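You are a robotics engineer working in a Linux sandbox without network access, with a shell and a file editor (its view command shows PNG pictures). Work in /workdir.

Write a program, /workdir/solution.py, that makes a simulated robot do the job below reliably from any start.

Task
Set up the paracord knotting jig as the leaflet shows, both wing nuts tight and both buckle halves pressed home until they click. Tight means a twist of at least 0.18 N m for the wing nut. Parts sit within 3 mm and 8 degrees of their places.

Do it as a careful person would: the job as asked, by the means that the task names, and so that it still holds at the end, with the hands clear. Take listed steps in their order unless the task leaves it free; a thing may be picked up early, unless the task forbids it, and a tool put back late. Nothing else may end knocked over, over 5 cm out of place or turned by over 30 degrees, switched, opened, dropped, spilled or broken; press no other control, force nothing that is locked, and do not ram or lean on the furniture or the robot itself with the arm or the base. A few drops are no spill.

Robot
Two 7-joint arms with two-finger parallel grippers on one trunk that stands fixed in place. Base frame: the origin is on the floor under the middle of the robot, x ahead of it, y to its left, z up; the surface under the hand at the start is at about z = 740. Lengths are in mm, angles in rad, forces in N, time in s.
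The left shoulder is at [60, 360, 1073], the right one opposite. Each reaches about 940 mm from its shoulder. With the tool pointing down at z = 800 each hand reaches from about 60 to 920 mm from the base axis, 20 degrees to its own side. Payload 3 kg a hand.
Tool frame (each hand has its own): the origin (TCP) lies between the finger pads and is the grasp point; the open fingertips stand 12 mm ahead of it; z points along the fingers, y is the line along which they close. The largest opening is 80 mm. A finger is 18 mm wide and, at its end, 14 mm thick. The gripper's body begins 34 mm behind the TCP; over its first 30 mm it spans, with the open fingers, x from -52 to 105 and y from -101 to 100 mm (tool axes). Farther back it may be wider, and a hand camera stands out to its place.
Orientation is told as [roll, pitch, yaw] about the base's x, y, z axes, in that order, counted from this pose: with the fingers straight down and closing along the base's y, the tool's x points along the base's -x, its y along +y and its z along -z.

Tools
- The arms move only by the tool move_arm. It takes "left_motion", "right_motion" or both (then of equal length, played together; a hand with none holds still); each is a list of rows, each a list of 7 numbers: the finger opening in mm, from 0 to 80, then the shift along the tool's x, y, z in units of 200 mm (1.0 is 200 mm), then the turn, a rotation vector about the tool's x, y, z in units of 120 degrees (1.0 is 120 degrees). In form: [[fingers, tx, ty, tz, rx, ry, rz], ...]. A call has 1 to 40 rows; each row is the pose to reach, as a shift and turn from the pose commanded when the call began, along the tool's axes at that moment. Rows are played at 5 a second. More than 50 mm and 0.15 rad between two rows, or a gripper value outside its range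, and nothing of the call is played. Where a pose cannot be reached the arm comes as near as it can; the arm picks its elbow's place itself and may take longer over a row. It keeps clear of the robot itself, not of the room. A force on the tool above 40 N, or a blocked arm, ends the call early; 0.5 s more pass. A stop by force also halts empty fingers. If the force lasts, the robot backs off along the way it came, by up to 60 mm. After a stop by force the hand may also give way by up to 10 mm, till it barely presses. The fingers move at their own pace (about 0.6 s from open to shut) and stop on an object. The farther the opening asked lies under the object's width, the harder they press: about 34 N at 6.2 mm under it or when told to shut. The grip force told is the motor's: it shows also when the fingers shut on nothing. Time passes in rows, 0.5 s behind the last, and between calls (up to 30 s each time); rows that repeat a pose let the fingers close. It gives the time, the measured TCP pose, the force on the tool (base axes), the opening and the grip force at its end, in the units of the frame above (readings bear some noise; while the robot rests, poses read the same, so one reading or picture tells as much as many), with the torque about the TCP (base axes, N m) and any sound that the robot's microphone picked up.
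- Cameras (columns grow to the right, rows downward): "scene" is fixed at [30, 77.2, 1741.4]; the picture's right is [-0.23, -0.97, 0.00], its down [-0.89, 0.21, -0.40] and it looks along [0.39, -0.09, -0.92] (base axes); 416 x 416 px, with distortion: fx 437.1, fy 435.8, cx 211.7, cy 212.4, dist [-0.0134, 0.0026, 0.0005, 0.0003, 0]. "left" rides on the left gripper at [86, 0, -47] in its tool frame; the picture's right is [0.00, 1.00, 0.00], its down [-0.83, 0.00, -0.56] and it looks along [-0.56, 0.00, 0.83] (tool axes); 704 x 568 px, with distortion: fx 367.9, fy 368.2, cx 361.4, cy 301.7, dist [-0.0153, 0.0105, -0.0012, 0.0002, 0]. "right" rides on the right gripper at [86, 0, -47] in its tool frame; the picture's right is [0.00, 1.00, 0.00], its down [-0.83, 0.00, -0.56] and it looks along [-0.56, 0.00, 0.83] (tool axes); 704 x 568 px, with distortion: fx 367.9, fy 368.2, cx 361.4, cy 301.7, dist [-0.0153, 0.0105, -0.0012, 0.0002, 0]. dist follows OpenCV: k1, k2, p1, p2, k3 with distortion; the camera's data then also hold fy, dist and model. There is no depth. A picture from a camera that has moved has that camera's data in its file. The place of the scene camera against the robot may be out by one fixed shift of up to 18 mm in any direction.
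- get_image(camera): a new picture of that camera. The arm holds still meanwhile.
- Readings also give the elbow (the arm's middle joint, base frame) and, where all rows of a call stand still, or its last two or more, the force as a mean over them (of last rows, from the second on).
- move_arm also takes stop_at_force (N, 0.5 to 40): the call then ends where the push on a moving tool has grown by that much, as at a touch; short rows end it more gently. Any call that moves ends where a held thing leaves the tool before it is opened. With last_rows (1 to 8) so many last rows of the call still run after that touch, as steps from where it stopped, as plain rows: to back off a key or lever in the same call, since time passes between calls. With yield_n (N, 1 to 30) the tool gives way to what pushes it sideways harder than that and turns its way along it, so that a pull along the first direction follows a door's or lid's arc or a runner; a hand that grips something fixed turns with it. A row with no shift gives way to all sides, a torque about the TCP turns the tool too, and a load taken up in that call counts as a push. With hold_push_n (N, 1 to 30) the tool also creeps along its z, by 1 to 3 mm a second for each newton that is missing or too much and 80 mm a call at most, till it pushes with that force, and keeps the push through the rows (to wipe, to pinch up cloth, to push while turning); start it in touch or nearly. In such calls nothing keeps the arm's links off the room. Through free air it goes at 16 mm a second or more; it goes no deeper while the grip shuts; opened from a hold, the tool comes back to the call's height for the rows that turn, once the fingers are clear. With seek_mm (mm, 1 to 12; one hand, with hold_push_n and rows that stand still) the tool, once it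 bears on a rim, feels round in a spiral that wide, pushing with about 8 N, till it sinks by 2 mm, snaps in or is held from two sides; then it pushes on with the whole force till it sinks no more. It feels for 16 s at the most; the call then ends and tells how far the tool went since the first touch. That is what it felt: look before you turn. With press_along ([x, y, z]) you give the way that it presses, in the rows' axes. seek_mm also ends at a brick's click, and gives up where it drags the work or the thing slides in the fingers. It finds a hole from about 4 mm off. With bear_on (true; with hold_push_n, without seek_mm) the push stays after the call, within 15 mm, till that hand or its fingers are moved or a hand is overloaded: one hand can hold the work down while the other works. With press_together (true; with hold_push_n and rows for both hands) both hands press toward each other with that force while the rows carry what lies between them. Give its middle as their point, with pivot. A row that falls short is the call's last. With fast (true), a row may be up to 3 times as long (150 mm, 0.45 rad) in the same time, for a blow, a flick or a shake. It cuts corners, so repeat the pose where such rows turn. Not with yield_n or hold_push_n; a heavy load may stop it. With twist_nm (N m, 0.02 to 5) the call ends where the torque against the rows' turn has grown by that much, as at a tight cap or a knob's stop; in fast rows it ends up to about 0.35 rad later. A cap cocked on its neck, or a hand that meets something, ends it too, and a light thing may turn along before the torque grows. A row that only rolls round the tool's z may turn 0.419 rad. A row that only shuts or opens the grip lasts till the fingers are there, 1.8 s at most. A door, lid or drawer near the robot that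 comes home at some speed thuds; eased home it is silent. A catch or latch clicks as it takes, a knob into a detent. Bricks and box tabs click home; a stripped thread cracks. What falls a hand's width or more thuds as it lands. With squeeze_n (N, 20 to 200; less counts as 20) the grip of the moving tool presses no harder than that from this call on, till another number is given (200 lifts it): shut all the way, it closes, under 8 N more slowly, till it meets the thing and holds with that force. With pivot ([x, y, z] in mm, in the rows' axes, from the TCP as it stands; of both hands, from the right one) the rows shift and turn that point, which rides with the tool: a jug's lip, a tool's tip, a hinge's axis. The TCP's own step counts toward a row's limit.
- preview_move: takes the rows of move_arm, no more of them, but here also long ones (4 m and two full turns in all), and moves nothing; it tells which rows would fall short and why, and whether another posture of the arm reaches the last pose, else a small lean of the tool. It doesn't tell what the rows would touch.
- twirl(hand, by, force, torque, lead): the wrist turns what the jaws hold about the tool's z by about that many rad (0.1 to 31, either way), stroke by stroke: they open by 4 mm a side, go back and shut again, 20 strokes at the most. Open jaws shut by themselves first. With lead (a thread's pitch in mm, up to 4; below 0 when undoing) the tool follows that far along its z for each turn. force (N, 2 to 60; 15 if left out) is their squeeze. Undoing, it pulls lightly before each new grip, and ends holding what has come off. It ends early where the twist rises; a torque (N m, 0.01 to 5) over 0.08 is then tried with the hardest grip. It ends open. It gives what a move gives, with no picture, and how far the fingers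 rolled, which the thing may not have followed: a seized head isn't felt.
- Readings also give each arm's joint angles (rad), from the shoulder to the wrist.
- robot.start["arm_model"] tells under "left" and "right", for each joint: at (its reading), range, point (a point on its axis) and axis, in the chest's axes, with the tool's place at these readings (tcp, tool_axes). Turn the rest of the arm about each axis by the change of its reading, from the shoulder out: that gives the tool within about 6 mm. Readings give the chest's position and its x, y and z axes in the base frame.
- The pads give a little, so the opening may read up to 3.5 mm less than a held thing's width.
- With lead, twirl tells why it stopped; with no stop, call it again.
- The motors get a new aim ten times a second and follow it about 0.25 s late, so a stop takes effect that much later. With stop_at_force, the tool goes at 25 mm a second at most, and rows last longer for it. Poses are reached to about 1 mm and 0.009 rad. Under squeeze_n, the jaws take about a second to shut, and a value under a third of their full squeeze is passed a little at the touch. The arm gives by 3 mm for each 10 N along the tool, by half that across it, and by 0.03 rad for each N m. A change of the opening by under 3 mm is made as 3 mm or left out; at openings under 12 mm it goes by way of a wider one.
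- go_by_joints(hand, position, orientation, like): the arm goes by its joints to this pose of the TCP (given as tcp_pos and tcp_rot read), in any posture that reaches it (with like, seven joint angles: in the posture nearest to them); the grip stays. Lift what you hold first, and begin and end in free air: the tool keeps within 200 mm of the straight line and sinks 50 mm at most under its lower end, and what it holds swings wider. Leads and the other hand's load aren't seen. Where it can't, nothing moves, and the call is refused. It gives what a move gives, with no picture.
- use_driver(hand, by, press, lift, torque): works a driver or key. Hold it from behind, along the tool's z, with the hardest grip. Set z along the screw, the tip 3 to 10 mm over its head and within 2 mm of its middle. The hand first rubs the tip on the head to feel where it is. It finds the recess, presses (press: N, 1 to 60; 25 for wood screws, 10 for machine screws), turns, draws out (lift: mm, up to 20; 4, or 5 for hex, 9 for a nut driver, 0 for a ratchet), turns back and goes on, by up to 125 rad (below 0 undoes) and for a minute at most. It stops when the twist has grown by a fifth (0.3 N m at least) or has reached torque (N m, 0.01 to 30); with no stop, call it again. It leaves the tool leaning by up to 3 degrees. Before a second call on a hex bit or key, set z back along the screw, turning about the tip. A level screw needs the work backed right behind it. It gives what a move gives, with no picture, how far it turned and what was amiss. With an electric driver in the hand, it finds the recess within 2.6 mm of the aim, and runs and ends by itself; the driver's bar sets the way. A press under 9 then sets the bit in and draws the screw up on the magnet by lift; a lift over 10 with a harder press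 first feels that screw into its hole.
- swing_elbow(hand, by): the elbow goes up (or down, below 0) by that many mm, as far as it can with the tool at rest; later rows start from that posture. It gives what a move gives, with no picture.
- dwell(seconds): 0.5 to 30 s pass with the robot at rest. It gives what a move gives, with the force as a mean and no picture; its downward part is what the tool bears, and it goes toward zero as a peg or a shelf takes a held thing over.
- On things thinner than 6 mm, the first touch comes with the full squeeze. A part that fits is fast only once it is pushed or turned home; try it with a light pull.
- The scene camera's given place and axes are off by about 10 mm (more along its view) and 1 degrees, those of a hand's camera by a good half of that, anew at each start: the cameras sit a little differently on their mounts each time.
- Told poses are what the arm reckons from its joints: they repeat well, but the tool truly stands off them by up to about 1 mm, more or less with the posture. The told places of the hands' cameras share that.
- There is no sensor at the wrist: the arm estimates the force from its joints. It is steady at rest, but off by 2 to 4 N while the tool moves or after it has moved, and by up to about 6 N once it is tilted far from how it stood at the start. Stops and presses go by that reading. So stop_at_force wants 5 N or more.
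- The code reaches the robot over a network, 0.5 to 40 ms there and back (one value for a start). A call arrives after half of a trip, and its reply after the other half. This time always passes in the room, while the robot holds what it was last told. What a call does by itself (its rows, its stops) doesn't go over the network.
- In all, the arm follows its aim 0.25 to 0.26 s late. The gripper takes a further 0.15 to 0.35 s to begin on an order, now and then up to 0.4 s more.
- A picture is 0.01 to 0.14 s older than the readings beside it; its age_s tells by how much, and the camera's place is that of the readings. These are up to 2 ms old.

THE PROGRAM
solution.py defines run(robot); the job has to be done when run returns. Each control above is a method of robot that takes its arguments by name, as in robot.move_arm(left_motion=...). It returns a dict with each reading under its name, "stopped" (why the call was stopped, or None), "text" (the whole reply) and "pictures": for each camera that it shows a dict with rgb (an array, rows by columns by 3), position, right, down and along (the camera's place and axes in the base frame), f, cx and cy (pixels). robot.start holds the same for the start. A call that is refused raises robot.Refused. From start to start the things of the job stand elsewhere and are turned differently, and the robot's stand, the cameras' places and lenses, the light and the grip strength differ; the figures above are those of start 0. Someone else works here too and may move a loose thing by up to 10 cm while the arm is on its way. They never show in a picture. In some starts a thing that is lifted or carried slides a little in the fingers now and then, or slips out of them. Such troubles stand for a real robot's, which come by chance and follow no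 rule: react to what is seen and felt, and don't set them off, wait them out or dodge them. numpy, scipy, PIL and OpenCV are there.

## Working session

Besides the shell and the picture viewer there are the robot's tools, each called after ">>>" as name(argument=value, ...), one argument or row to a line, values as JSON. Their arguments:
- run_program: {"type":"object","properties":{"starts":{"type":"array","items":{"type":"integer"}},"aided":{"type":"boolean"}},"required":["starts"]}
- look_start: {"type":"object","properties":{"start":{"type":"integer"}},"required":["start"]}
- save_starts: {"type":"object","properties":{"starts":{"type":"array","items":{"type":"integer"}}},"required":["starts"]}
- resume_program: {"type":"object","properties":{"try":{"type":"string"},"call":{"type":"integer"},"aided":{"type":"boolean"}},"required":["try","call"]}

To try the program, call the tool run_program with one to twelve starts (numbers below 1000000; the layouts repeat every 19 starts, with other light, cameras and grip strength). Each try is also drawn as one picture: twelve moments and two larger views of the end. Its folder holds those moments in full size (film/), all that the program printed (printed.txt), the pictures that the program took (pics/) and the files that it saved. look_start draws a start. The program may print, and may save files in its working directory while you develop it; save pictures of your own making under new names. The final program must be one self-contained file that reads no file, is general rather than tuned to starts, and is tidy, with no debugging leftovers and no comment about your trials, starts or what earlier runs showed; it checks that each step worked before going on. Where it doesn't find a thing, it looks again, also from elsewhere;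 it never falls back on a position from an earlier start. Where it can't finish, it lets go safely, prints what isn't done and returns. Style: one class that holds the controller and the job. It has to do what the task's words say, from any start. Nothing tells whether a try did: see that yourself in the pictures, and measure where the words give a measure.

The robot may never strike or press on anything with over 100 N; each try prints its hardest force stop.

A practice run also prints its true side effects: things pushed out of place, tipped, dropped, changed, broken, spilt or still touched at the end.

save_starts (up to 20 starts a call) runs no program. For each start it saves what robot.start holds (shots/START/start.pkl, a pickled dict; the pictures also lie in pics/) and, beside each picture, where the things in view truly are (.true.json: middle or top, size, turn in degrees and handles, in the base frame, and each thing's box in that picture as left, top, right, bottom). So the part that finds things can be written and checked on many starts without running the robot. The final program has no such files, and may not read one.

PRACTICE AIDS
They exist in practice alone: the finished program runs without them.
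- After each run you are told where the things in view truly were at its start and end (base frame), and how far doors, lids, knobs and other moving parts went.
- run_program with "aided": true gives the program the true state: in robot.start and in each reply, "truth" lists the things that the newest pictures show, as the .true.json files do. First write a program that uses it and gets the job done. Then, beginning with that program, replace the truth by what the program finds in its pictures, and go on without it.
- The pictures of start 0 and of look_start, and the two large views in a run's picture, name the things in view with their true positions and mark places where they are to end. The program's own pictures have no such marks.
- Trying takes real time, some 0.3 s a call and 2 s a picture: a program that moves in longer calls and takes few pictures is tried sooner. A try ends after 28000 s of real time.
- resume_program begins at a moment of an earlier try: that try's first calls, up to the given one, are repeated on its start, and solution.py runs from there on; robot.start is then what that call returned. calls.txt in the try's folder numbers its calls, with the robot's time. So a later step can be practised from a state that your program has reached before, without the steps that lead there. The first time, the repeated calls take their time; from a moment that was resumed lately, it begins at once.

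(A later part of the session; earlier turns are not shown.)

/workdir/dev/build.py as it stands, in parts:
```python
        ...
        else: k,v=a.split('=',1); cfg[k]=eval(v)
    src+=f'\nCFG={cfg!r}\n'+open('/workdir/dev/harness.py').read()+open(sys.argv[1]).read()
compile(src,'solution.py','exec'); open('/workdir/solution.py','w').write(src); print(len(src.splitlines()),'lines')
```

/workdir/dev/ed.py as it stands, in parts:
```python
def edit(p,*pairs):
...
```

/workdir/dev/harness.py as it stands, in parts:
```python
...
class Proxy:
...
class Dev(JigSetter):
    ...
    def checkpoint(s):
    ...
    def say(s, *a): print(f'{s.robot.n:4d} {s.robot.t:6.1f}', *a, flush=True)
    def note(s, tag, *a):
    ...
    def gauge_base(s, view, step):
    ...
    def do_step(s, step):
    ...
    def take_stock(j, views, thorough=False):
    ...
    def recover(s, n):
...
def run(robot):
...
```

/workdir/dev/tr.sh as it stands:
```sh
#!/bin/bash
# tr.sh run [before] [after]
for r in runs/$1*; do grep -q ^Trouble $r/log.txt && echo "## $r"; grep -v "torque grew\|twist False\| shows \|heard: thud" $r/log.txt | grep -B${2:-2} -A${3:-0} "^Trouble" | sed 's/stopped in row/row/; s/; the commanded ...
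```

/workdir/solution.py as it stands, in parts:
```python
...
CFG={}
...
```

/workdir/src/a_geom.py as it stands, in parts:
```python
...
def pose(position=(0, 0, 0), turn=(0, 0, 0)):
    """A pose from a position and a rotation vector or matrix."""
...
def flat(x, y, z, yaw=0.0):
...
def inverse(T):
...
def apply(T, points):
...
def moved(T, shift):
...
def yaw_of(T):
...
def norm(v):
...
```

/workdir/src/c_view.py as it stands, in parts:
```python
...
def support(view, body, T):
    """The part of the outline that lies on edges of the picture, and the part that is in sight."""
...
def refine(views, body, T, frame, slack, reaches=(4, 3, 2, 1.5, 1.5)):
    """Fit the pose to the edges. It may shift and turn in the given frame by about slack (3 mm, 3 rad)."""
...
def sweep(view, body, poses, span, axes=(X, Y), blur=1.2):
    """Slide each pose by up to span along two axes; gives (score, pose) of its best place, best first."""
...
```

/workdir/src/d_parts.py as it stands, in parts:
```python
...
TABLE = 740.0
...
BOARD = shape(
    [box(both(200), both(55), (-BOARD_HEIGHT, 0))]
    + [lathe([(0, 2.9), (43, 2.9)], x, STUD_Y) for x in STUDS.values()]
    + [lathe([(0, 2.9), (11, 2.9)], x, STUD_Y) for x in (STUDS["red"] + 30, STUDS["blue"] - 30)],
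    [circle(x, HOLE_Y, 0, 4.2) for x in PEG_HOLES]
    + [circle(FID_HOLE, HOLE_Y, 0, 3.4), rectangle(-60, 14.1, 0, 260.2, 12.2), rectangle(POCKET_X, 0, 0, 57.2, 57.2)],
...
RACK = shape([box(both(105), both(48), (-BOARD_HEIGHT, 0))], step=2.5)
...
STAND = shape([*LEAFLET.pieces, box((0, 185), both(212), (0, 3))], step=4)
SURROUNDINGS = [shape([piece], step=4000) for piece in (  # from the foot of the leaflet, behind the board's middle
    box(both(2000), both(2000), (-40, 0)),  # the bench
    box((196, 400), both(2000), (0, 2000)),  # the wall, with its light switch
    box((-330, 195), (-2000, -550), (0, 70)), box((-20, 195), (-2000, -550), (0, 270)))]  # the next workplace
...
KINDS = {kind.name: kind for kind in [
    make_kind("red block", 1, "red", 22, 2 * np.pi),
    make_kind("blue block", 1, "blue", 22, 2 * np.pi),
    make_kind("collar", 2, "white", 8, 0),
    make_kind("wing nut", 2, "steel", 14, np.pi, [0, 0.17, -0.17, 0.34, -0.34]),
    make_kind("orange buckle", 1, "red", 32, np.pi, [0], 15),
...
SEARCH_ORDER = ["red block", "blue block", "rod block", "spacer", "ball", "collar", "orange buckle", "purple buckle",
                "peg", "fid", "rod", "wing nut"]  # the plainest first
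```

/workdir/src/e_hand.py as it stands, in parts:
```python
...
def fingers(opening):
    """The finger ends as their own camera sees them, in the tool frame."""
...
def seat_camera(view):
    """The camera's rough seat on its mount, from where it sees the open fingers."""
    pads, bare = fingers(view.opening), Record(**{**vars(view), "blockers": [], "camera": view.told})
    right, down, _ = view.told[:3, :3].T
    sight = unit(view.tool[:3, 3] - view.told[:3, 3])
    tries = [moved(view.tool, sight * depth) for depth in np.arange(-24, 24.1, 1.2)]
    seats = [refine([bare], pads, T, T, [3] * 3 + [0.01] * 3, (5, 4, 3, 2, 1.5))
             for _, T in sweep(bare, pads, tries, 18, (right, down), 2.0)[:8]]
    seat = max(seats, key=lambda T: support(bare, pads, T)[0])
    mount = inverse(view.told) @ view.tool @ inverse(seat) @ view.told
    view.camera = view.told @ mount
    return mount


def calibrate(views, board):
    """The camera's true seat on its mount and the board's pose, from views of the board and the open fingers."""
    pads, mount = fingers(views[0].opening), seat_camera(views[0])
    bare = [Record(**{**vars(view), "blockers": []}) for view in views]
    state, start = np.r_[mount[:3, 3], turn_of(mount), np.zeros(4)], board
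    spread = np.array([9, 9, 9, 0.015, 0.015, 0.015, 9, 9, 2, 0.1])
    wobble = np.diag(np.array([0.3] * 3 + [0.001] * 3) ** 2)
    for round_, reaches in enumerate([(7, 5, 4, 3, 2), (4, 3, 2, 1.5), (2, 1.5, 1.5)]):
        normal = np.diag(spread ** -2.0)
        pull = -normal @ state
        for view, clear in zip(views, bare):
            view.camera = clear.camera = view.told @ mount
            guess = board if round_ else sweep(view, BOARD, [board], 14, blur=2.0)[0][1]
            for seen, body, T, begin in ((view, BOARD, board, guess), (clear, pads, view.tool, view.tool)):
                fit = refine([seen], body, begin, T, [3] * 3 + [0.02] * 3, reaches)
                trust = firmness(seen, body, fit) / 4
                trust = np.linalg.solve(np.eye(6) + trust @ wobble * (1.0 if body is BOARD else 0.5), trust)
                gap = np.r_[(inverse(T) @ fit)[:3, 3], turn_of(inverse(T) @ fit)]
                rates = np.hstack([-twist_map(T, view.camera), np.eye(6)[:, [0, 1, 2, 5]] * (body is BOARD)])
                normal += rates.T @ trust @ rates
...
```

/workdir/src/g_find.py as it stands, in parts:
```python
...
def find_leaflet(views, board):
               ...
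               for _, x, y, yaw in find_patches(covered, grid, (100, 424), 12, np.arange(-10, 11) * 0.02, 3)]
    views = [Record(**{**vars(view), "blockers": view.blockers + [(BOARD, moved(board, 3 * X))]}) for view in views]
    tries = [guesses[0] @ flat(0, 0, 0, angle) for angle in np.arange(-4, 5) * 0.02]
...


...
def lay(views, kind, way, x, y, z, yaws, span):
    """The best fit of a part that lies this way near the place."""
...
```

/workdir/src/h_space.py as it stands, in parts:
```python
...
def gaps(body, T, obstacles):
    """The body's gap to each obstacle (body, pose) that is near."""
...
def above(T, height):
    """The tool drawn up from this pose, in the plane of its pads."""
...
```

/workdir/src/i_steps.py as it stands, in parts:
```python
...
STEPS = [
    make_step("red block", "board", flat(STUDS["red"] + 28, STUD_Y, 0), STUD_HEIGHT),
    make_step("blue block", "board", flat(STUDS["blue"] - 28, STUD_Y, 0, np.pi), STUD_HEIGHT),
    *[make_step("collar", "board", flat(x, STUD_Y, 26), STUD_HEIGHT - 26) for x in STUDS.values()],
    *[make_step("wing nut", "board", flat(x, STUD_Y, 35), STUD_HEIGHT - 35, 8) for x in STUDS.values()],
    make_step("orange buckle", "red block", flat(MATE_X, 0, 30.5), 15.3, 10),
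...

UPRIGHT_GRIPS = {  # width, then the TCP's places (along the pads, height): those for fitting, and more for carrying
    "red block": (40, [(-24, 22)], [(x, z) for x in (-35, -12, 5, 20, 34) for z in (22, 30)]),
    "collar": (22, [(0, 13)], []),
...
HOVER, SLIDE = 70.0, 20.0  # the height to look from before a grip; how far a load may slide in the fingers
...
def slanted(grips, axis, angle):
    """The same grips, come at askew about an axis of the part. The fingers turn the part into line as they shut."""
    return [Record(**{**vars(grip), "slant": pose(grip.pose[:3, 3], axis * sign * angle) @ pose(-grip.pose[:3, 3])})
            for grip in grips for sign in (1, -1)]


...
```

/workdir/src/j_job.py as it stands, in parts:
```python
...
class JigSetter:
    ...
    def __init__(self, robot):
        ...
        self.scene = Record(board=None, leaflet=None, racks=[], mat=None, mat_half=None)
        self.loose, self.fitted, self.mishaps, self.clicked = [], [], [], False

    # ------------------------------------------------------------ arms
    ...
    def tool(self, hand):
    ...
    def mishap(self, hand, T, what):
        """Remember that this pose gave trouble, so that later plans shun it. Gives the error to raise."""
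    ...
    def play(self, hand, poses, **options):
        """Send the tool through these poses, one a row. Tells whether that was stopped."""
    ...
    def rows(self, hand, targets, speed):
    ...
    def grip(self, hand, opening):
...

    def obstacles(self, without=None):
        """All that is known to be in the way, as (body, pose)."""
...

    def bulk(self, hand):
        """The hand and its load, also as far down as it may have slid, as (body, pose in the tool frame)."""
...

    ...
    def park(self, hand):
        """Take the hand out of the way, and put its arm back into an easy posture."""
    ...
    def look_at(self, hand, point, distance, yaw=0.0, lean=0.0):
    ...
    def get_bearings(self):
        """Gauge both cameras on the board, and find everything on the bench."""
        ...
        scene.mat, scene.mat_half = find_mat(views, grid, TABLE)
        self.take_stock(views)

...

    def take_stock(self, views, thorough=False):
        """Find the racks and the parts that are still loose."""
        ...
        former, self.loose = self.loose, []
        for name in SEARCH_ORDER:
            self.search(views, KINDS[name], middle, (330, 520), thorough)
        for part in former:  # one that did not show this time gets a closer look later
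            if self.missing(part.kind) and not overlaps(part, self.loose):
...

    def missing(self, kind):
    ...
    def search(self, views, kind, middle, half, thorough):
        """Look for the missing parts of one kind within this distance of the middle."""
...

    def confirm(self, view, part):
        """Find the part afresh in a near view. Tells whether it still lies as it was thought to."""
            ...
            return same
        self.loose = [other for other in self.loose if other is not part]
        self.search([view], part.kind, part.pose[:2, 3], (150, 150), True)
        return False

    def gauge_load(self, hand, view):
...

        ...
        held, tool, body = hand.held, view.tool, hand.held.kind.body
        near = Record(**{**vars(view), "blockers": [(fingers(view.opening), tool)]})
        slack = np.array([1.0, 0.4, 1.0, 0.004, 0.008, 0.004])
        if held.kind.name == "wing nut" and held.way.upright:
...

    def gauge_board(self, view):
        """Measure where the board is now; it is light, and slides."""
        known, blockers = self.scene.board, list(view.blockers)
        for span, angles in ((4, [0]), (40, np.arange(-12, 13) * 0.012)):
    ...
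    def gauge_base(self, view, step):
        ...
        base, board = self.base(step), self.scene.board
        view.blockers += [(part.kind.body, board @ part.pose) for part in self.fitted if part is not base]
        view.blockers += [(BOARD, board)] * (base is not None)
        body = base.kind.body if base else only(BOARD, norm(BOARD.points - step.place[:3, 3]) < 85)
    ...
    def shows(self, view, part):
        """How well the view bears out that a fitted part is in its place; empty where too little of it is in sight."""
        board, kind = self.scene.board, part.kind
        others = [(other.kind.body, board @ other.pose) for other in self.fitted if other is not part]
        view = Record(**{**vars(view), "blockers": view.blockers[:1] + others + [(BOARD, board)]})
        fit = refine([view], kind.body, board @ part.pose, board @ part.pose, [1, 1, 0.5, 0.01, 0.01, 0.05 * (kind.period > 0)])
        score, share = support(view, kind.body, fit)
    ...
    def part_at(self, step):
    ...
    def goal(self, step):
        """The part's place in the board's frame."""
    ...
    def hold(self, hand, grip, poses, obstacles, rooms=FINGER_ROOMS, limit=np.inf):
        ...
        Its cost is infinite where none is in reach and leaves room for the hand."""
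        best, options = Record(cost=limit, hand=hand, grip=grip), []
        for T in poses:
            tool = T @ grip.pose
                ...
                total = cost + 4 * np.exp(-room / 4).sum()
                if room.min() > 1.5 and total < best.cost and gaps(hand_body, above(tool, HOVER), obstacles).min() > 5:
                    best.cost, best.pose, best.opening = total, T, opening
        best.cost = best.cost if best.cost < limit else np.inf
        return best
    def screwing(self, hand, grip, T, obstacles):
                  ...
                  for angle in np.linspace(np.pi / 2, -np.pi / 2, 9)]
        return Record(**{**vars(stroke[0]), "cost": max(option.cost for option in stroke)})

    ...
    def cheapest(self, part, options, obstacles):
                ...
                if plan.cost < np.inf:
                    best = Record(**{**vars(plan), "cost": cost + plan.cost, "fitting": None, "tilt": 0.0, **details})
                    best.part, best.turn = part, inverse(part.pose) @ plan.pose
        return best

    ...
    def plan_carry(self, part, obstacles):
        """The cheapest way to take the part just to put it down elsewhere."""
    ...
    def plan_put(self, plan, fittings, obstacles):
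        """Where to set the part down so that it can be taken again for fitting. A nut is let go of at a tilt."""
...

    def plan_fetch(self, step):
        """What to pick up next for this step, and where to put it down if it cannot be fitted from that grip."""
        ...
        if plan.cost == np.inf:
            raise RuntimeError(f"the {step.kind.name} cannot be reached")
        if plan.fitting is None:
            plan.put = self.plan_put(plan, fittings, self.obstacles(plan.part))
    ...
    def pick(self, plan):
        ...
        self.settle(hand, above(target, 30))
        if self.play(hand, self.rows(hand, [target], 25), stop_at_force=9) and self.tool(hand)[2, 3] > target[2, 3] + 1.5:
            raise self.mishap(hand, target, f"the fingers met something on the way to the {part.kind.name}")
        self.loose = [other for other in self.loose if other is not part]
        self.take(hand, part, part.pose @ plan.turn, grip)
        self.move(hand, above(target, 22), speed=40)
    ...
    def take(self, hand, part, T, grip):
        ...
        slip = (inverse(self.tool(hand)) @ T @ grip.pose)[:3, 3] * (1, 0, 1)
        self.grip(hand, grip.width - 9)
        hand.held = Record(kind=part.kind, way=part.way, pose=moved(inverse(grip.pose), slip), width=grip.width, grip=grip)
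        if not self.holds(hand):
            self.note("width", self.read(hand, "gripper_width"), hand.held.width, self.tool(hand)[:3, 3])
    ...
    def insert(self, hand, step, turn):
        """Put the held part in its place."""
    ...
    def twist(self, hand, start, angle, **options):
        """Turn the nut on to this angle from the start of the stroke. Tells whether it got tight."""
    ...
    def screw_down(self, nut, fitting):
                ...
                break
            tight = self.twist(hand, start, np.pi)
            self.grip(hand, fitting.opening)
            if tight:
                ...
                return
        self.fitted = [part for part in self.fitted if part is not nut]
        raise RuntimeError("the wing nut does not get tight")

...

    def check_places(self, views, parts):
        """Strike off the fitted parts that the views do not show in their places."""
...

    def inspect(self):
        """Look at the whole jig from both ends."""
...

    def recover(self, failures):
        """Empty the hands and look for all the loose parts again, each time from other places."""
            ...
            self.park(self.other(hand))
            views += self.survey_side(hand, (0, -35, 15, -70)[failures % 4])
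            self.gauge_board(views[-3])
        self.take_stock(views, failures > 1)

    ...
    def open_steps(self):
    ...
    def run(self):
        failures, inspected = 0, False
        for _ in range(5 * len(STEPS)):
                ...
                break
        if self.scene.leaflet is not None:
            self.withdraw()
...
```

```bash
cd /workdir; cat src/a_geom.py src/b_shape.py src/c_view.py src/f_colour.py; cat dev/harness.py; cat dev/ed.py
```

```text
import re
from contextlib import suppress
from functools import cache
from itertools import product
from types import SimpleNamespace as Record

import cv2
import numpy as np
from scipy.spatial import ConvexHull
from scipy.spatial.transform import Rotation

# ---------------------------------------------------------------- poses (4 x 4, mm)

X, Y, Z = np.eye(3)
TOOL_DOWN = np.diag([-1.0, 1.0, -1.0])


def pose(position=(0, 0, 0), turn=(0, 0, 0)):
    """A pose from a position and a rotation vector or matrix."""
    turn = np.asarray(turn, float)
    result = np.eye(4)
    result[:3, :3] = turn if turn.ndim == 2 else Rotation.from_rotvec(turn).as_matrix()
    result[:3, 3] = position
    return result


def flat(x, y, z, yaw=0.0):
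    return pose((x, y, z), Z * yaw)


def inverse(T):
    return np.linalg.inv(T)


def apply(T, points):
    return np.asarray(points, float) @ T[:3, :3].T + T[:3, 3]


def moved(T, shift):
    return pose(T[:3, 3] + shift, T[:3, :3])


def turn_of(T):
    return Rotation.from_matrix(T[:3, :3]).as_rotvec()


def yaw_of(T):
    return np.arctan2(T[1, 0], T[0, 0])


def wrap(angle, period=2 * np.pi):
    return (angle + period / 2) % period - period / 2


def norm(v):
    return np.linalg.norm(v, axis=-1)


def unit(v):
    return v / np.maximum(norm(v), 1e-9)[..., None]


def tool_pose(position, yaw=0.0, lean=0.0):
    """The tool pointing down; a lean above 0 lowers its camera side."""
    return flat(*position, yaw) @ pose(turn=TOOL_DOWN) @ pose(turn=-Y * lean)


# ---------------------------------------------------------------- shapes: convex pieces and surface marks

def box(xs, ys, zs):
    return np.array([(x, y, z) for x in xs for y in ys for z in zs], float)


def circle(x, y, z, radius, count=24):
    a = np.arange(count) * 2 * np.pi / count
    return np.column_stack([x + radius * np.cos(a), y + radius * np.sin(a), np.full(count, z)])


def rectangle(x, y, z, length, width):
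    return np.array([(x + i * length / 2, y + j * width / 2, z) for i, j in ((1, 1), (-1, 1), (-1, -1), (1, -1))])


def lathe(profile, x=0.0, y=0.0):
    """A convex body of revolution from (height, radius) pairs."""
    return np.vstack([circle(x, y, z, radius) for z, radius in profile])


def shape(pieces, marks=(), step=1.5):
    """Points along all edges, with the normals of the two faces that meet there.

    Marks are closed outlines on faces, anticlockwise as seen from outside."""
    edges, planes = [], []
    for piece in pieces:
        hull = ConvexHull(piece)
        planes.append(np.unique(hull.equations.round(4), axis=0))
        normals = hull.equations[:, :3]
        for face, others in enumerate(hull.neighbors):
            for corner, other in enumerate(others):
                if other > face and normals[face] @ normals[other] < 0.9999:
                    edges.append((*piece[np.delete(hull.simplices[face], corner)], normals[face], normals[other], 0))
    for mark in marks:
        out = unit(np.cross(mark[1] - mark[0], mark[2] - mark[1]))
        edges += [(a, b, out, out, 1) for a, b in zip(mark, np.roll(mark, 1, axis=0))]
    rows = []
    for a, b, first, second, is_mark in edges:
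        length = norm(b - a)
        count = max(1, round(length / step))
        for t in (np.arange(count) + 0.5) / count:
            rows.append([*(a + t * (b - a)), *(b - a) / length, *first, *second, is_mark, length / count / step])
    rows = np.array(rows)
    sparse = rows[np.unique(np.floor(rows[:, :3] / 4), axis=0, return_index=True)[1], :3]
    return Record(sparse=np.vstack([sparse, *pieces]), points=rows[:, :3], along=rows[:, 3:6], first=rows[:, 6:9], second=rows[:, 9:12],
                  mark=rows[:, 12] > 0, weight=rows[:, 13], crease=(rows[:, 6:9] * rows[:, 9:12]).sum(1) < 0.6,
                  planes=np.vstack(planes), starts=np.cumsum([0] + [len(p) for p in planes[:-1]]), pieces=pieces)


def only(body, chosen):
    """The same body with only the chosen edge points."""
    kept = {key: getattr(body, key)[chosen] for key in ("points", "along", "first", "second", "mark", "weight", "crease")}
    return Record(**{**vars(body), **kept})


def hidden(body, T, points, eye):
    """Which of the points the body at pose T hides from the eye."""
    back = inverse(T)
    near = apply(back, points) @ body.planes[:, :3].T + body.planes[:, 3] + 0.15
    far = body.planes[:, :3] @ apply(back, eye) + body.planes[:, 3] + 0.15
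    with np.errstate(divide="ignore", invalid="ignore"):
        t = near / (near - far)
    enters = np.maximum.reduceat(np.where(near > 0, np.where(far > 0, 2.0, t), 0.0), body.starts, axis=1)
    leaves = np.minimum.reduceat(np.where((near <= 0) & (far > 0), t, 1.0), body.starts, axis=1)
    return (enters < leaves).any(1)


# ---------------------------------------------------------------- pictures and edge fitting

def told_pose(picture):
    u, _, v = np.linalg.svd(np.column_stack([picture[key] for key in ("right", "down", "along")]))
    return pose(picture["position"], u @ v)


def make_view(picture, told, mount=np.eye(4)):
    """A picture freed of distortion, with its camera's pose; mount corrects the told pose."""
    rgb = np.asarray(picture["rgb"], np.float32)
    lens = np.array([[picture["f"], 0, picture["cx"]], [0, picture.get("fy", picture["f"]), picture["cy"]], [0, 0, 1]])
    maps = cv2.initUndistortRectifyMap(lens, np.array(picture.get("dist", [0.0] * 5)), None, lens, rgb.shape[1::-1], 5)
    image = cv2.remap(rgb, *maps, cv2.INTER_CUBIC, borderMode=cv2.BORDER_REPLICATE).clip(0, 255)
    return Record(image=image, told=told, camera=told @ mount, lens=lens, focal=lens.diagonal()[:2],
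                  blockers=[], fields={})


def project(view, points):
    local = apply(inverse(view.camera), points)
    return local[..., :2] / np.maximum(local[..., 2:], 1.0) * view.focal + view.lens[:2, 2]


def sample(image, pixels):
    grid = np.asarray(pixels, np.float32).reshape(len(pixels), -1, 2)
    values = cv2.remap(image, grid, None, cv2.INTER_LINEAR, borderMode=cv2.BORDER_REPLICATE)
    return values.reshape(*np.shape(pixels)[:-1], -1)


def in_sight(view, points, border=4):
    pixels = project(view, points)
    seen = (pixels > border).all(1) & (pixels < np.array(view.image.shape[1::-1]) - 1 - border).all(1)
    for body, T in view.blockers:
        if seen.any():
            seen[seen] = ~hidden(body, T, points[seen], view.camera[:3, 3])
    return seen


def outline(view, body, T):
    """The body's edge points that show in the view, or None; share is the part not cut off or covered."""
    eye = view.camera[:3, 3]
    sight = unit(apply(inverse(T), eye) - body.points)
    first, second = (body.first * sight).sum(1), (body.second * sight).sum(1)
    rim = (first > 0) != (second > 0)
    facing = np.minimum(first, second) > 0.12
    index = np.flatnonzero(rim | facing & (body.crease | body.mark))
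    index = index[~hidden(body, T, apply(T, body.points[index]), eye)]
    points = apply(T, body.points[index])
    tangent = project(view, points + 0.5 * body.along[index] @ T[:3, :3].T) - project(view, points)
    length = 2 * norm(tangent) * norm(points - eye) / view.focal[0]
    weight = body.weight[index] * np.minimum(length, 1) * np.where(rim | body.mark, 1.0, 0.4)[index]
    seen = in_sight(view, points)
    if seen.sum() < 8:
        return None
    tangent = unit(tangent[seen])
    return Record(points=points[seen], pixels=project(view, points[seen]), tangent=tangent, weight=weight[seen],
                  normal=tangent[:, ::-1] * [1, -1], share=weight[seen].sum() / weight.sum())


def stress_colour(values):
    """Changes of colour count more than changes of brightness, which shadows make too."""
    return 1.5 * values - values.mean(-1, keepdims=True)


def find_edges(view, line, reach):
    """For each outline point the offset (px) of the best edge along its normal, and that edge's strength."""
    steps = np.arange(-reach - 1.5, reach + 1.6, 0.5)
    spots = (line.pixels[:, None, None] + steps[:, None, None] * line.normal[:, None, None]
             + np.array([-1.0, 0.0, 1.0])[:, None] * line.tangent[:, None, None])
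    profile = sample(view.image, spots).mean(2)
    slope = profile[:, 3:] + profile[:, 2:-1] - profile[:, 1:-2] - profile[:, :-3]
    strength = norm(stress_colour(slope / (profile.mean(1, keepdims=True) + 12))) / 2
    left, middle, right = strength[:, :-2], strength[:, 1:-1], strength[:, 2:]
    at = (steps[2:-3] + steps[3:-2]) / 2
    peaks = np.where((middle >= left) & (middle > right), middle, 0.0)
    best = np.argmax(peaks / (peaks + 0.25) * np.exp(-0.5 * (at / reach) ** 2), axis=1)
    a, b, c, peak = (v[np.arange(len(best)), best] for v in (left, middle, right, peaks))
    return at[best] + np.clip(0.25 * (a - c) / np.minimum(a - 2 * b + c, -1e-6), -0.25, 0.25), peak


def pixel_rates(view, line, T):
    """How far each outline point moves along its normal (px) per mm and rad of the frame T."""
    local = apply(inverse(view.camera), line.points)
    scaled = line.normal * view.focal / local[:, 2:]
    push = np.column_stack([scaled, -(scaled * local[:, :2]).sum(1) / local[:, 2]]) @ view.camera[:3, :3].T
    return np.hstack([push @ T[:3, :3], np.cross(line.points - T[:3, 3], push) @ T[:3, :3]])


def edge_trust(offset, strength, reach):
    return strength ** 2 / (strength ** 2 + 0.12 ** 2) / (1 + (offset / (0.3 * reach)) ** 2)


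def support(view, body, T):
    """The part of the outline that lies on edges of the picture, and the part that is in sight."""
    line = outline(view, body, T)
    if line is None:
        return 0.0, 0.0
    offset, strength = find_edges(view, line, 2)
    hits = strength ** 2 / (strength ** 2 + 0.1 ** 2) * np.exp(-0.5 * (offset / 0.8) ** 2)
    return np.average(hits, weights=line.weight), line.share


def refine(views, body, T, frame, slack, reaches=(4, 3, 2, 1.5, 1.5)):
    """Fit the pose to the edges. It may shift and turn in the given frame by about slack (3 mm, 3 rad)."""
    slack, state = np.asarray(slack, float), np.zeros(6)
    held = inverse(frame) @ T
    for reach in reaches:
        now = frame @ pose(state[:3], state[3:])
        found = [(v, line) for v in views if (line := outline(v, body, now @ held))]
        if not found:
            break
        rates = np.vstack([pixel_rates(v, line, now) for v, line in found]) * slack
        offset, strength = np.hstack([find_edges(v, line, reach) for v, line in found])
        weight = np.hstack([line.weight for _, line in found])
        step, drift = np.zeros(6), state / np.maximum(slack, 1e-9)
        for width in (2.0, 1.3, 1.0):
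            trust = weight * edge_trust(offset - rates @ step, strength, reach * width)
            step = np.linalg.solve(rates.T * trust @ rates + np.eye(6), rates.T @ (trust * offset) - drift)
        state += step * slack
    return frame @ pose(state[:3], state[3:]) @ held


def firmness(view, body, T):
    """How firmly the edges in the view hold the pose: the inverse of its covariance, in its own axes."""
    line = outline(view, body, T)
    if line is None:
        return np.zeros((6, 6))
    rates = pixel_rates(view, line, T)
    return rates.T * (line.weight * edge_trust(*find_edges(view, line, 1.5), 1.5)) @ rates


def edge_field(view, blur):
    """Per pixel the three entries of the colour gradient's tensor."""
    if blur not in view.fields:
        smooth = stress_colour(np.log(cv2.GaussianBlur(view.image, (0, 0), blur) + 12))
        gx, gy = (cv2.Sobel(smooth, cv2.CV_32F, *d) * (0.25 * blur) for d in ((1, 0), (0, 1)))
        view.fields[blur] = np.dstack([(gx * gx).sum(2), (gx * gy).sum(2), (gy * gy).sum(2)])
    return view.fields[blur]


def sweep(view, body, poses, span, axes=(X, Y), blur=1.2):
    """Slide each pose by up to span along two axes; gives (score, pose) of its best place, best first."""
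    results = []
    for T in poses:
        line = outline(view, body, T)
        if line is None:
            continue
        keep = slice(None, None, 1 + len(line.points) // 160)
        points, pixels, (nx, ny) = line.points[keep], line.pixels[keep], line.normal[keep].T[:, :, None]
        step = 1.3 * blur * norm(T[:3, 3] - view.camera[:3, 3]) / view.focal[0]
        ticks = np.arange(-int(span / step), int(span / step) + 1) * step
        shifts = np.array([(a, b) for a in ticks for b in ticks])
        rates = np.stack([project(view, points + axis) - pixels for axis in axes], 1)
        xx, xy, yy = np.moveaxis(sample(edge_field(view, blur), pixels[:, None] + shifts @ rates), -1, 0)
        across = np.maximum(xx * nx * nx + 2 * xy * nx * ny + yy * ny * ny, 0)
        edge = np.maximum(np.sqrt(across) - np.sqrt(np.maximum(xx + yy - across, 0)), 0)
        scores = np.average(edge / (edge + 0.2), axis=0, weights=line.weight[keep])
        results.append((scores.max(), moved(T, shifts[scores.argmax()] @ np.array(axes))))
    return sorted(results, key=lambda r: -r[0])


# ---------------------------------------------------------------- colours, as logarithms against the green mat

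TONES = {  # ranges of brightness, red over green and blue over green
    "mat": [(-9, 9), (-0.25, 0.28), (-0.25, 0.2)],
    "red": [(-9, 9), (1.15, 9), (-9, 0.45)],
    "blue": [(-9, 9), (-9, 0.5), (0.45, 9)],
    "purple": [(-9, 9), (0.55, 9), (0.5, 9)],
    "yellow": [(-9, 9), (0.15, 1.2), (-9, -0.52)],
    "green": [(-9, 9), (-9, 0.15), (-9, -0.35)],
    "white": [(0.7, 9), (0.36, 0.76), (0.05, 0.42)],
    "steel": [(-0.3, 9), (0.36, 0.76), (0.05, 0.42)],
    "black": [(-9, 0.25), (0.33, 0.76), (0.08, 0.45)],
    "light wood": [(0.4, 9), (0.6, 1.05), (-0.5, -0.08)],
    "dark wood": [(-9, 0.62), (0.7, 1.2), (-0.45, 0.12)],
}
DULL_TONES = ("white", "steel", "black", "dark wood")  # the room around the mat has these too


def mat_colour(image):
    """The mat's mean colour, or None where too little of it shows."""
    red, green, blue = np.moveaxis(image[::3, ::3], -1, 0)
    mat = (green > 1.3 * red) & (green > 1.1 * blue) & (green < 1.9 * blue) & (green > 25)
    return np.median(image[::3, ::3][mat], axis=0) if mat.mean() > 0.04 else None


def tone_mask(view, tone):
    if "log" not in view.fields:
        log = np.log((cv2.GaussianBlur(view.image, (0, 0), 0.8) + 2) / (view.mat + 2))
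        view.fields["log"] = np.dstack([log.mean(2), log[..., 0] - log[..., 1], log[..., 2] - log[..., 1]])
    if tone not in view.fields:
        low, high = np.array(TONES[tone]).T
        view.fields[tone] = ((view.fields["log"] > low) & (view.fields["log"] < high)).all(2).astype(np.float32)
    return view.fields[tone]



# ================================================================ dev harness
import pickle, io, base64, time, traceback
np.set_printoptions(precision=2, suppress=True, linewidth=200)
_IDS = {id(k): ('k', n) for n, k in KINDS.items()}
_IDS.update({id(w): ('w', n, i) for n, k in KINDS.items() for i, w in enumerate(k.rests)})
_IDS.update({id(s): ('s', i) for i, s in enumerate(STEPS)})
class _P(pickle.Pickler):
    def persistent_id(s, o): return _IDS.get(id(o))
class _U(pickle.Unpickler):
    def persistent_load(s, p): return KINDS[p[1]] if p[0] == 'k' else STEPS[p[1]] if p[0] == 's' else KINDS[p[1]].rests[p[2]]
class Proxy:
    def __init__(s, r, n=0): s.r, s.n, s.start, s.Refused, s.truth, s.t, s.stops = r, n, r.start, r.Refused, None, 0, ''; s.J=[]
    def __getattr__(s, name):
        def f(**kw):
            s.n += 1; out = getattr(s.r, name)(**kw); s.t = out.get('time_s', s.t)
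            txt = out.get('text', '')
            extra = [l for l in txt.split('\n') if l and 'joints allow' not in l and not l.startswith(('time_s', 'left_', 'right_', 'chest')) and name != 'get_image' and l != s.stops and not l.startswith('hardest press')]
            s.stops = next((l for l in txt.split('\n') if l.startswith('stops so far')), s.stops)
            if extra and 'FORCE' not in ''.join(extra).replace('the force on the tool changed by as much as was asked','FORCE'): print(f'   [{s.n} {name}]', ' / '.join(extra).replace('the force on the tool changed by as much as was asked','FORCE').split('; the commanded')[0][:260])
            if name!='get_image' and 'left_tcp_pos' in out: s.J.append((s.n,[[out[f'{h}_{k}'] for k in ('tcp_pos','tcp_rot','joint angles','contact_force')] for h in ('left','right')]))
            if out.get('truth') is not None: s.truth = out['truth']
            return out
        return f
KNOWN = ('text', 'stopped', 'time_s', 'pictures', 'truth')
class Dev(JigSetter):
    def __init__(s, robot):
        s.notes = []
        if CFG.get('resume'):
            n, st = _U(io.BytesIO(base64.b64decode(CFG['resume']))).load(); s.__dict__.update(st); s.robot = Proxy(robot, n)
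        else: super().__init__(Proxy(robot))
    def checkpoint(s):
        b = io.BytesIO(); _P(b).dump((s.robot.n, {k: v for k, v in s.__dict__.items() if k not in ('robot', 'notes', 'last_shows')}))
        open(f'ck{s.robot.n}.pkl', 'wb').write(b.getvalue()); s.save()
    def save(s):
        with open('notes.pkl', 'wb') as f: _P(f).dump(s.notes+[('joints',0,s.robot.J)])
    def look(s, hand, opening=None):
        v = super().look(hand, opening); v.call = s.robot.n; v.hand = hand.name
        s.notes.append(('view', v.call, hand.name, v.tool, v.told, v.camera, v.opening, s.robot.truth)); return v
    def say(s, *a): print(f'{s.robot.n:4d} {s.robot.t:6.1f}', *a, flush=True)
    def note(s, tag, *a):
        if tag in ('load', 'base', 'check', 'board'):
            if tag == 'load' or a[0] < 0.5 or norm(a[1][:3, 3]) > (2.5 if tag == 'board' else 0.7): s.say(tag, round(a[0], 2), a[1][:3, 3], np.degrees(turn_of(a[1])).round(1), *[round(x, 1) for x in a[2:] if isinstance(x, float)])
        elif tag == 'shows':
            s.notes.append(('shows', a[4].call, *a[:4])); s.last_shows = a
        elif tag == 'confirm':
            if a[0] < 0.5 or norm(a[1]) > 3 or not a[2]: s.say(tag, round(a[0], 2), a[1], a[2])
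        elif tag == 'plan':
            p = a[0]
            if p.cost < np.inf: s.say('plan', p.part.kind.name, p.part.pose[:3, 3].round(), p.hand.name, 'cost %.2f lean %.2f' % (p.cost, p.grip.lean), 'yaw %.2f' % attitude(p.hand.side, p.part.pose @ p.turn @ p.grip.pose)[0][2])
            else: s.say('no plan')
        else: s.say(tag, *[np.round(x, 2) if isinstance(x, (float, np.ndarray, np.floating)) else x for x in a])
    def gauge_base(s, view, step):
        T = super().gauge_base(view, step); hand = s.hands[view.hand == 'right']
        s.notes.append(('fit', view.call, [(hand.held.kind.name, view.tool @ hand.held.pose)] if hand.held else [])); s.notes[-1][2].append((step.base, T)); return T
    def do_step(s, step):
        s.checkpoint(); s.say('==', [t is step for t in STEPS].index(True), step.kind.name); s.last_shows = None; super().do_step(step)
        a = s.last_shows; s.last_shows = None; s.say('shows', round(a[1], 2), round(a[2], 2), a[3][:3, 3].round(1), np.degrees(turn_of(a[3])).round(1))
    def take_stock(j, views, thorough=False):
        super().take_stock(views, thorough); j.say('stock', j.scene.board[:2, 3].round(), len(j.scene.racks), ' '.join(f'{p.kind.name[:3]}{p.score*100:.0f}' for p in j.loose), 'MISSING', [k.name for k in KINDS.values() if j.missing(k)])
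    def check_places(s, views, parts):
        s.notes.append(('fitted', views[-1].call, [v.call for v in views], s.scene.board, [(p.step, p.pose) for p in s.fitted])); super().check_places(views, parts)
    def recover(s, n):
        s.checkpoint(); super().recover(n)
    def state(s, hand, tag=''):
        s.say(tag, hand.name, s.tool(hand)[:3, 3], 'F', s.read(hand, 'contact_force'), 'T', s.read(hand, 'wrist_torque'), 'w', s.read(hand, 'gripper_width'), s.read(hand, 'gripper_force'))
def run(robot):
    job = Dev(robot)
    import contextlib, sys
    with open('log.txt', 'w') as f, contextlib.redirect_stdout(f):
        try: experiment(job)
        except Exception: print('CRASH', traceback.format_exc()[-700:])
    job.save()
    L = open('log.txt').read().splitlines()
    print('\n'.join(L if CFG.get('verbose') else [l[:130] for l in L if l.startswith(('Trouble', 'CRASH', 'Not done')) or 'leant' in l][:9] + [f'{job.robot.n} calls {job.robot.t} s, fitted {len(job.fitted)}']))
def edit(p,*pairs):
    p='/workdir/src/'+p+'.py' if '/' not in p else p
    s=open(p).read()
    for a,b in pairs:
        if isinstance(a,tuple): a=s[s.index(a[0]):s.index(a[1],s.index(a[0]))] if a[1] else s[s.index(a[0]):]
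        assert s.count(a)==1,(s.count(a),a)
        s=s.replace(a,b)
    open(p,'w').write(s)
```

```bash
cd /workdir; dev/tr.sh 033_start16 8 6 | head -60; ls runs/033_start16/ | head -50
```

```text
## runs/033_start16
 670 1279.7 lower 0.43 [-0.18 -0.31 -0.48]
 674 1282.8 == 18 peg
 674 1282.8 plan peg [823. 280. 740.] left cost 4.26 lean 0.00 yaw -0.26
 687 1300.6 load 0.64 [-0.71 -0.09 -0.55] [0.2 -0.1 -0. ] 0.3
 691 1307.7 lower 0.49 [-0.22 0.37 -0.49]
 695 1310.8 == 19 fid
 695 1310.8 plan fid [698. -270. 745.] right cost 2.57 lean 0.00 yaw 0.79
 [707 move_arm] row 30 (right hand): the held thing left the tool
Trouble: row 30 (right hand): the held thing left the tool
 732 1382.8 stock [711. 22.] 2 MISSING ['fid']
 732 1382.8 == 19 fid
Trouble: the fid was not found
 757 1422.5 stock [711. 22.] 2 MISSING ['fid']
 757 1422.5 == 19 fid
Trouble: the fid was not found
 782 1464.8 stock [711. 22.] 2 MISSING ['fid']
 782 1464.8 == 19 fid
Trouble: the fid was not found
 807 1505.3 stock [711. 22.] 2 MISSING ['fid']
 807 1505.3 == 19 fid
Trouble: the fid was not found
 832 1548.8 stock [711. 22.] 2 fid40 MISSING []
 832 1548.8 == 19 fid
Trouble: the fid cannot be reached
 857 1596.0 stock [711. 22.] 2 fid40 MISSING []
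 857 1596.0 == 19 fid
Trouble: the fid cannot be reached
 882 1640.3 stock [711. 22.] 2 fid40 MISSING []
 882 1640.3 == 19 fid
Trouble: the fid cannot be reached
Not done: fid
The job is not finished.
calls.txt
ck111.pkl
ck133.pkl
ck240.pkl
ck386.pkl
ck437.pkl
ck46.pkl
ck472.pkl
ck493.pkl
ck510.pkl
ck532.pkl
ck553.pkl
ck574.pkl
ck594.pkl
ck617.pkl
ck636.pkl
ck653.pkl
ck674.pkl
ck695.pkl
ck70.pkl
ck707.pkl
ck732.pkl
ck757.pkl
ck782.pkl
ck807.pkl
ck832.pkl
ck857.pkl
ck882.pkl
ck89.pkl
film
film.png
log.txt
notes.pkl
pics
printed.txt
solution.py
```

```bash
cd /workdir; cat > /tmp/e1.py <<'EOF'
import sys; sys.path.insert(0,'/workdir/dev')
from ed import edit
edit('j_job',
('''        self.loose, self.fitted, self.mishaps, self.clicked = [], [], [], False
''','''        self.loose, self.fitted, self.mishaps = [], [], []
        self.clicked, self.failures = False, 0
'''),
(('    def obstacles(self, without=None):','    def bulk('),
'''    def obstacles(self, *without):
        """All that is known to be in the way, as (body, pose). Loose parts count as a little higher than they are."""
        scene, board = self.scene, self.scene.board
        things = [(RACK, T) for T in scene.racks] + [(STAND, scene.leaflet), (BOARD, board)]
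        things += [(body, flat(scene.leaflet[0, 3], board[1, 3], TABLE)) for body in SURROUNDINGS]
        things += [(part.kind.body, board @ part.pose) for part in other_than(self.fitted, *without)]
        return things + [(part.kind.body, moved(part.pose, Z * 4)) for part in other_than(self.loose, *without)]

'''),
('''    def take_stock(self, views, thorough=False):''','''    def take_stock(self, views):'''),
('''        for name in SEARCH_ORDER:
            self.search(views, KINDS[name], middle, (330, 520), thorough)
''','''        if self.failures:
            self.search_places(views)
        for name in SEARCH_ORDER:
            self.search(views, KINDS[name], middle, (330, 520), self.failures > 1)
'''),
('''    def confirm(self, view, part):''','''    def search_places(self, views):
        """Look for a part that has slipped from the fingers into one of its places on the jig."""
        steps = self.open_steps()
        for step in steps:
            kind, way = step.kind, step.kind.rests[0]
            if kind is steps[0].kind and self.missing(kind) and not self.part_at(step):
                T = self.scene.board @ self.goal(step)
                yaws = yaw_of(T) + (np.arange(0, np.pi, 0.2) if kind.name == "wing nut" else np.zeros(1))
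                fit = max((lay(views, kind, way, *T[:2, 3], T[2, 3] + way.seat + rise, yaws, 3)
                           for rise in np.arange(0, step.entry + 2, 2)), key=lambda fit: fit.score)
                self.note("place", kind.name, fit.score, (fit.pose - T)[:3, 3])
                if fit.score > 0.42 and kind.name == "wing nut":
                    self.fitted.append(Record(kind=kind, pose=inverse(self.scene.board) @ fit.pose, step=step, done=False))
                elif fit.score > 0.42:
                    self.loose.append(fit)

    def confirm(self, view, part):'''),
('''        self.loose = [other for other in self.loose if other is not part]
        self.search([view]''','''        self.loose = other_than(self.loose, part)
        self.search([view]'''),
(('        known, blockers = self.scene.board, list(view.blockers)','    def gauge_base('),
'''        known, fits = self.scene.board, []
        for span, angles, handicap in ((4, [0], 0.0), (40, np.arange(-12, 13) * 0.012, 0.05)):
            for _, T in sweep(view, BOARD, [known @ flat(0, 0, 0, angle) for angle in angles], span, blur=1.5)[:3]:
                seen = behind(view, view.blockers + [(part.kind.body, T @ part.pose) for part in self.fitted])
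                fit = refine([seen], BOARD, T, T, [3, 3, 0, 0, 0, 0.01])
                fits.append((support(seen, BOARD, fit)[0] - handicap, fit))
            score, fit = max(fits, key=lambda option: option[0])
            if score > 0.45:
                break
        self.note("board", score, inverse(known) @ fit)
        if score < 0.3:
            raise RuntimeError("the board is not where it was")
        self.scene.board = fit

'''),
('''        near = Record(**{**vars(view), "blockers": [(fingers(view.opening), tool)]})
''','''        near = behind(view, [(fingers(view.opening), tool)])
'''),
('''        view.blockers += [(part.kind.body, board @ part.pose) for part in self.fitted if part is not base]
''','''        view.blockers += [(part.kind.body, board @ part.pose) for part in other_than(self.fitted, base)]
'''),
('''        others = [(other.kind.body, board @ other.pose) for other in self.fitted if other is not part]
        view = Record(**{**vars(view), "blockers": view.blockers[:1] + others + [(BOARD, board)]})
''','''        others = [(other.kind.body, board @ other.pose) for other in other_than(self.fitted, part)]
        view = behind(view, view.blockers[:1] + others + [(BOARD, board)])
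'''),
('''                if room.min() > 1.5 and total < best.cost and gaps(hand_body, above(tool, HOVER), obstacles).min() > 5:
                    best.cost, best.pose, best.opening = total, T, opening
''','''                if room.min() > least and total < best.cost and gaps(hand_body, above(tool, HOVER), obstacles).min() > 3 * least:
                    best.cost, best.pose, best.opening = total, T, opening
'''),
('''        best, options = Record(cost=limit, hand=hand, grip=grip), []
''','''        best, options, least = Record(cost=limit, hand=hand, grip=grip), [], 1.6 / max(self.failures, 1)
'''),
('''        return Record(**{**vars(stroke[0]), "cost": max(option.cost for option in stroke)})''',
 '''        return changed(stroke[0], cost=max(option.cost for option in stroke))'''),
('''                    best = Record(**{**vars(plan), "cost": cost + plan.cost, "fitting": None, "tilt": 0.0, **details})
                    best.part, best.turn = part, inverse(part.pose) @ plan.pose
''','''                    best = changed(plan, cost=cost + plan.cost, part=part, turn=inverse(part.pose) @ plan.pose,
                                   fitting=details.get("fitting"), tilt=details.get("tilt", 0.0))
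'''),
('''    def plan_fetch(self, step):''','''    def plan_clearing(self, parts):
        """Carry off a loose part that keeps the hand from one of these."""
        for part, other in product(parts, other_than(self.loose, *parts)):
            near = norm((other.pose - part.pose)[:2, 3]) < 170 and not other.way.seat
            if near and self.plan_carry(part, self.obstacles(part, other)).cost < np.inf:
                plan = self.plan_carry(other, self.obstacles(other))
                if plan.cost < np.inf:
                    return changed(plan, put=self.plan_put(plan, [], self.obstacles(other)))
        raise RuntimeError(f"the {parts[0].kind.name} cannot be reached")

    def plan_fetch(self, step):'''),
('''            raise RuntimeError(f"the {step.kind.name} cannot be reached")
        if plan.fitting''','''            return self.plan_clearing(parts)
        if plan.fitting'''),
('''        if self.play(hand, self.rows(hand, [target], 25), stop_at_force=9) and self.tool(hand)[2, 3] > target[2, 3] + 1.5:
            raise self.mishap(hand, target, f"the fingers met something on the way to the {part.kind.name}")
        self.loose = [other for other in self.loose if other is not part]
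''','''        if self.play(hand, self.rows(hand, [target], 25), stop_at_force=9):
            self.note("touch", self.tool(hand)[2, 3] - target[2, 3])
            if self.tool(hand)[2, 3] > target[2, 3] + 3:
                raise self.mishap(hand, target, f"the fingers met something on the way to the {part.kind.name}")
            self.rise(hand, 1.5)
        self.loose = other_than(self.loose, part)
'''),
('''        self.grip(hand, grip.width - 9)
        hand.held = Record(kind=part.kind, way=part.way, pose=moved(inverse(grip.pose), slip), width=grip.width, grip=grip)
''','''        width = np.clip(self.grip(hand, grip.width - 9), grip.width, grip.width + 1.5)
        hand.held = Record(kind=part.kind, way=part.way, pose=moved(inverse(grip.pose), slip), width=width, grip=grip)
'''),
('''            tight = self.twist(hand, start, np.pi)
''','''            tight = self.twist(hand, start, np.pi, **{"hold_push_n": 4} if stroke == 12 or self.failures and not stroke else {})
'''),
('''        self.fitted = [part for part in self.fitted if part is not nut]
''','''        self.fitted = other_than(self.fitted, nut)
'''),
(('    def check_places(self','    def inspect('),
'''    def doubtful(self, views, parts, least):
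        """The fitted parts that these views should show in their places, but do not."""
        scores = [[] for _ in parts]
        for view in views:
            self.gauge_board(view)
            for part, found in zip(parts, scores):
                found += self.shows(view, part)
        return [part for part, found in zip(parts, scores) if max(found, default=1) < least]

    def check_places(self, views, parts):
        """Strike off a part that shows in its place neither in these views nor in two closer ones."""
        for part in self.doubtful(views, [part for part in parts if part.kind.name not in FELT_HOME], 0.4):
            place = apply(self.scene.board @ part.pose, part.kind.standing.core.mean(0))
            hand = self.hands[int(place[1] < 0)]
            self.park(self.other(hand))
            if self.doubtful([self.look_at(hand, place, 200, 0, lean) for lean in (0, -0.4)], [part], 0.3):
                self.fitted = other_than(self.fitted, part)
                raise RuntimeError(f"the {part.kind.name} is not in its place")

'''),
('''    def recover(self, failures):''','''    def recover(self):'''),
('''[failures % 4])''','''[self.failures % 4])'''),
('''self.take_stock(views, failures > 1)''','''self.take_stock(views)'''),
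(('        failures, inspected = 0, False','        if self.scene.leaflet is not None'),
'''        inspected = False
        for _ in range(5 * len(STEPS)):
            try:
                if self.scene.mat is None:
                    self.get_bearings()
                elif self.failures:
                    self.recover()
                if self.open_steps():
                    self.do_step(self.open_steps()[0])
                else:
                    self.inspect()
                    inspected = True
                self.failures = 0
            except (RuntimeError, self.robot.Refused) as trouble:
                print(f"Trouble: {trouble}")
                self.failures += 1
            if inspected or self.failures == 8:
                break
'''),
)
edit('a_geom',('''def tool_pose(''','''def changed(record, **fields):
    return Record(**{**vars(record), **fields})


def other_than(records, *left_out):
    return [record for record in records if not any(record is other for other in left_out)]


def tool_pose('''))
edit('b_shape',('''    kept = {key: getattr(body, key)[chosen] for key in ("points", "along", "first", "second", "mark", "weight", "crease")}
    return Record(**{**vars(body), **kept})''','''    keys = "points", "along", "first", "second", "mark", "weight", "crease"
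    return changed(body, **{key: getattr(body, key)[chosen] for key in keys})'''))
edit('c_view',('''def project(view''','''def behind(view, blockers):
    """The same view, with these (body, pose) in the way."""
    return changed(view, blockers=blockers)


def project(view'''))
edit('e_hand',('''Record(**{**vars(view), "blockers": [], "camera": view.told})''','''changed(view, blockers=[], camera=view.told)'''),
('''[Record(**{**vars(view), "blockers": []}) for view in views]''','''[behind(view, []) for view in views]'''))
edit('g_find',('''[Record(**{**vars(view), "blockers": view.blockers + [(BOARD, moved(board, 3 * X))]}) for view in views]''','''[behind(view, view.blockers + [(BOARD, moved(board, 3 * X))]) for view in views]'''))
edit('i_steps',('''[Record(**{**vars(grip), "slant": pose(grip.pose[:3, 3], axis * sign * angle) @ pose(-grip.pose[:3, 3])})''','''[changed(grip, slant=pose(grip.pose[:3, 3], axis * sign * angle) @ pose(-grip.pose[:3, 3]))'''),
('''
UPRIGHT_GRIPS = {''','''FELT_HOME = "wing nut", "orange buckle", "purple buckle"  # their twist or click tells that they are in place

UPRIGHT_GRIPS = {'''))
edit('j_job',('''other_than(self.loose, *without)]''','''other_than(self.loose, *without)]'''))
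edit('/workdir/dev/harness.py',('''    def take_stock(j, views, thorough=False):
        super().take_stock(views, thorough)''','''    def take_stock(j, views):
        super().take_stock(views)'''),
('''    def recover(s, n):
        s.checkpoint(); super().recover(n)''','''    def recover(s):
        s.checkpoint(); super().recover()'''),
('''s.__dict__.update(st); s.robot = Proxy(robot, n)''','''s.failures = 0; s.__dict__.update(st); s.robot = Proxy(robot, n)'''),
('''        a = s.last_shows; s.last_shows = None; s.say(''','''        a = s.last_shows; s.last_shows = None
        if a: s.say('''))
EOF
cp -r src /tmp/src_bak0; python /tmp/e1.py && cat > dev/x6.py <<'EOF'


def experiment(j):
    j.failures = CFG.get('recover', j.failures)
    j.run()
EOF
python dev/build.py dev/x6.py runs/033_start16/ck707.pkl recover=1 verbose=1; grep -n "Record(\*\*" src/*.py
```

```text
1786 lines
src/a_geom.py:64:    return Record(**{**vars(record), **fields})
```

>>> resume_program(
  try="033_start16",
  call=707,
)

```text
start 16: the program ran to its end; ended at 1452 s after 65 calls; force stops 0; side effects: none; picture: runs/034_start16/film.png
truly, at the start (base frame, mm): jig board middle [710.0, 25.0, 772.0], turned -90.0 degrees; red end block middle [511.0, 131.0, 763.0], turned 119.0 degrees; nylon collar middle [595.0, -63.0, 744.0], turned -174.0 degrees; blue end block middle [519.0, -91.0, 764.0], turned 104.0 degrees; nylon collar middle [485.0, -223.0, 744.0], turned -72.0 degrees; rod block middle [597.0, 186.0, 758.0], turned -83.0 degrees; knotting rod middle [704.0, 323.0, 792.0], turned -91.0 degrees; cord peg middle [522.0, 30.0, 760.0], turned -81.0 degrees; knotting rod middle [703.0, 275.0, 792.0], turned -91.0 degrees; cord peg middle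 [824.0, 280.0, 760.0], turned -93.0 degrees; knotting rod middle [654.0, 324.0, 792.0], turned -91.0 degrees; cord peg middle [665.0, 385.0, 760.0], turned 55.0 degrees; knotting rod middle [653.0, 276.0, 792.0], turned -91.0 degrees; cord peg middle [510.0, 383.0, 760.0], turned -59.0 degrees; core ball middle [615.0, -249.0, 774.0], turned 96.0 degrees; rod spacer middle [578.0, 22.0, 745.0], turned -103.0 degrees
truly, at the end (base frame, mm): jig board middle [712.0, 22.0, 772.0], turned -89.0 degrees; red end block middle [687.0, 168.0, 783.0], turned -89.0 degrees; nylon collar middle [686.0, 196.0, 790.0], turned 129.0 degrees; blue end block middle [691.0, -24.0, 784.0], turned 91.0 degrees; nylon collar middle [692.0, -52.0, 790.0], turned -85.0 degrees; rod block middle [715.0, -129.0, 764.0], turned 1.0 degrees; knotting rod middle [730.0, -143.0, 809.0], turned -76.0 degrees; cord peg middle [750.0, 17.0, 766.0], turned -80.0 degrees; knotting rod middle [700.0, -115.0, 809.0], turned -106.0 degrees; cord peg middle [746.0, 183.0, 766.0], turned -78.0 degrees; knotting rod middle [730.0, -114.0, 809.0], turned -75.0 degrees; cord peg middle [749.0, 72.0, 766.0], turned 146.0 degrees; knotting rod middle [701.0, -143.0, 809.0], turned -163.0 degrees; cord peg middle [747.0, 127.0, 766.0], turned -29.0 degrees; core ball middle [715.0, -129.0, 795.0], turned 98.0 degrees; rod spacer middle [715.0, -128.0, 849.0], turned -89.0 degrees
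 732 1381.2 place fid 0.79 [ 0.33 -0.17  0.  ]
 732 1381.2 stock [711.  22.] 2 fid79 MISSING []
 732 1381.2 == 19 fid
 732 1381.2 plan fid [751. -37. 745.] right cost 6.97 lean 0.00 yaw 0.54
 743 1401.5 load 0.81 [-0.24 -0.07 -0.21] [-0.1 -0.  -0. ] 0.0
 747 1408.7 lower 0.45 [ 0.07 -0.22 -0.45]
 751 1411.6 shows 0.68 0.79 [ 0.3 -0.  -0.1] [ 0.1  0.  -0. ]
The jig is set up.
```

```bash
cd /workdir; python dev/build.py dev/x6.py
```

```text
1786 lines
```

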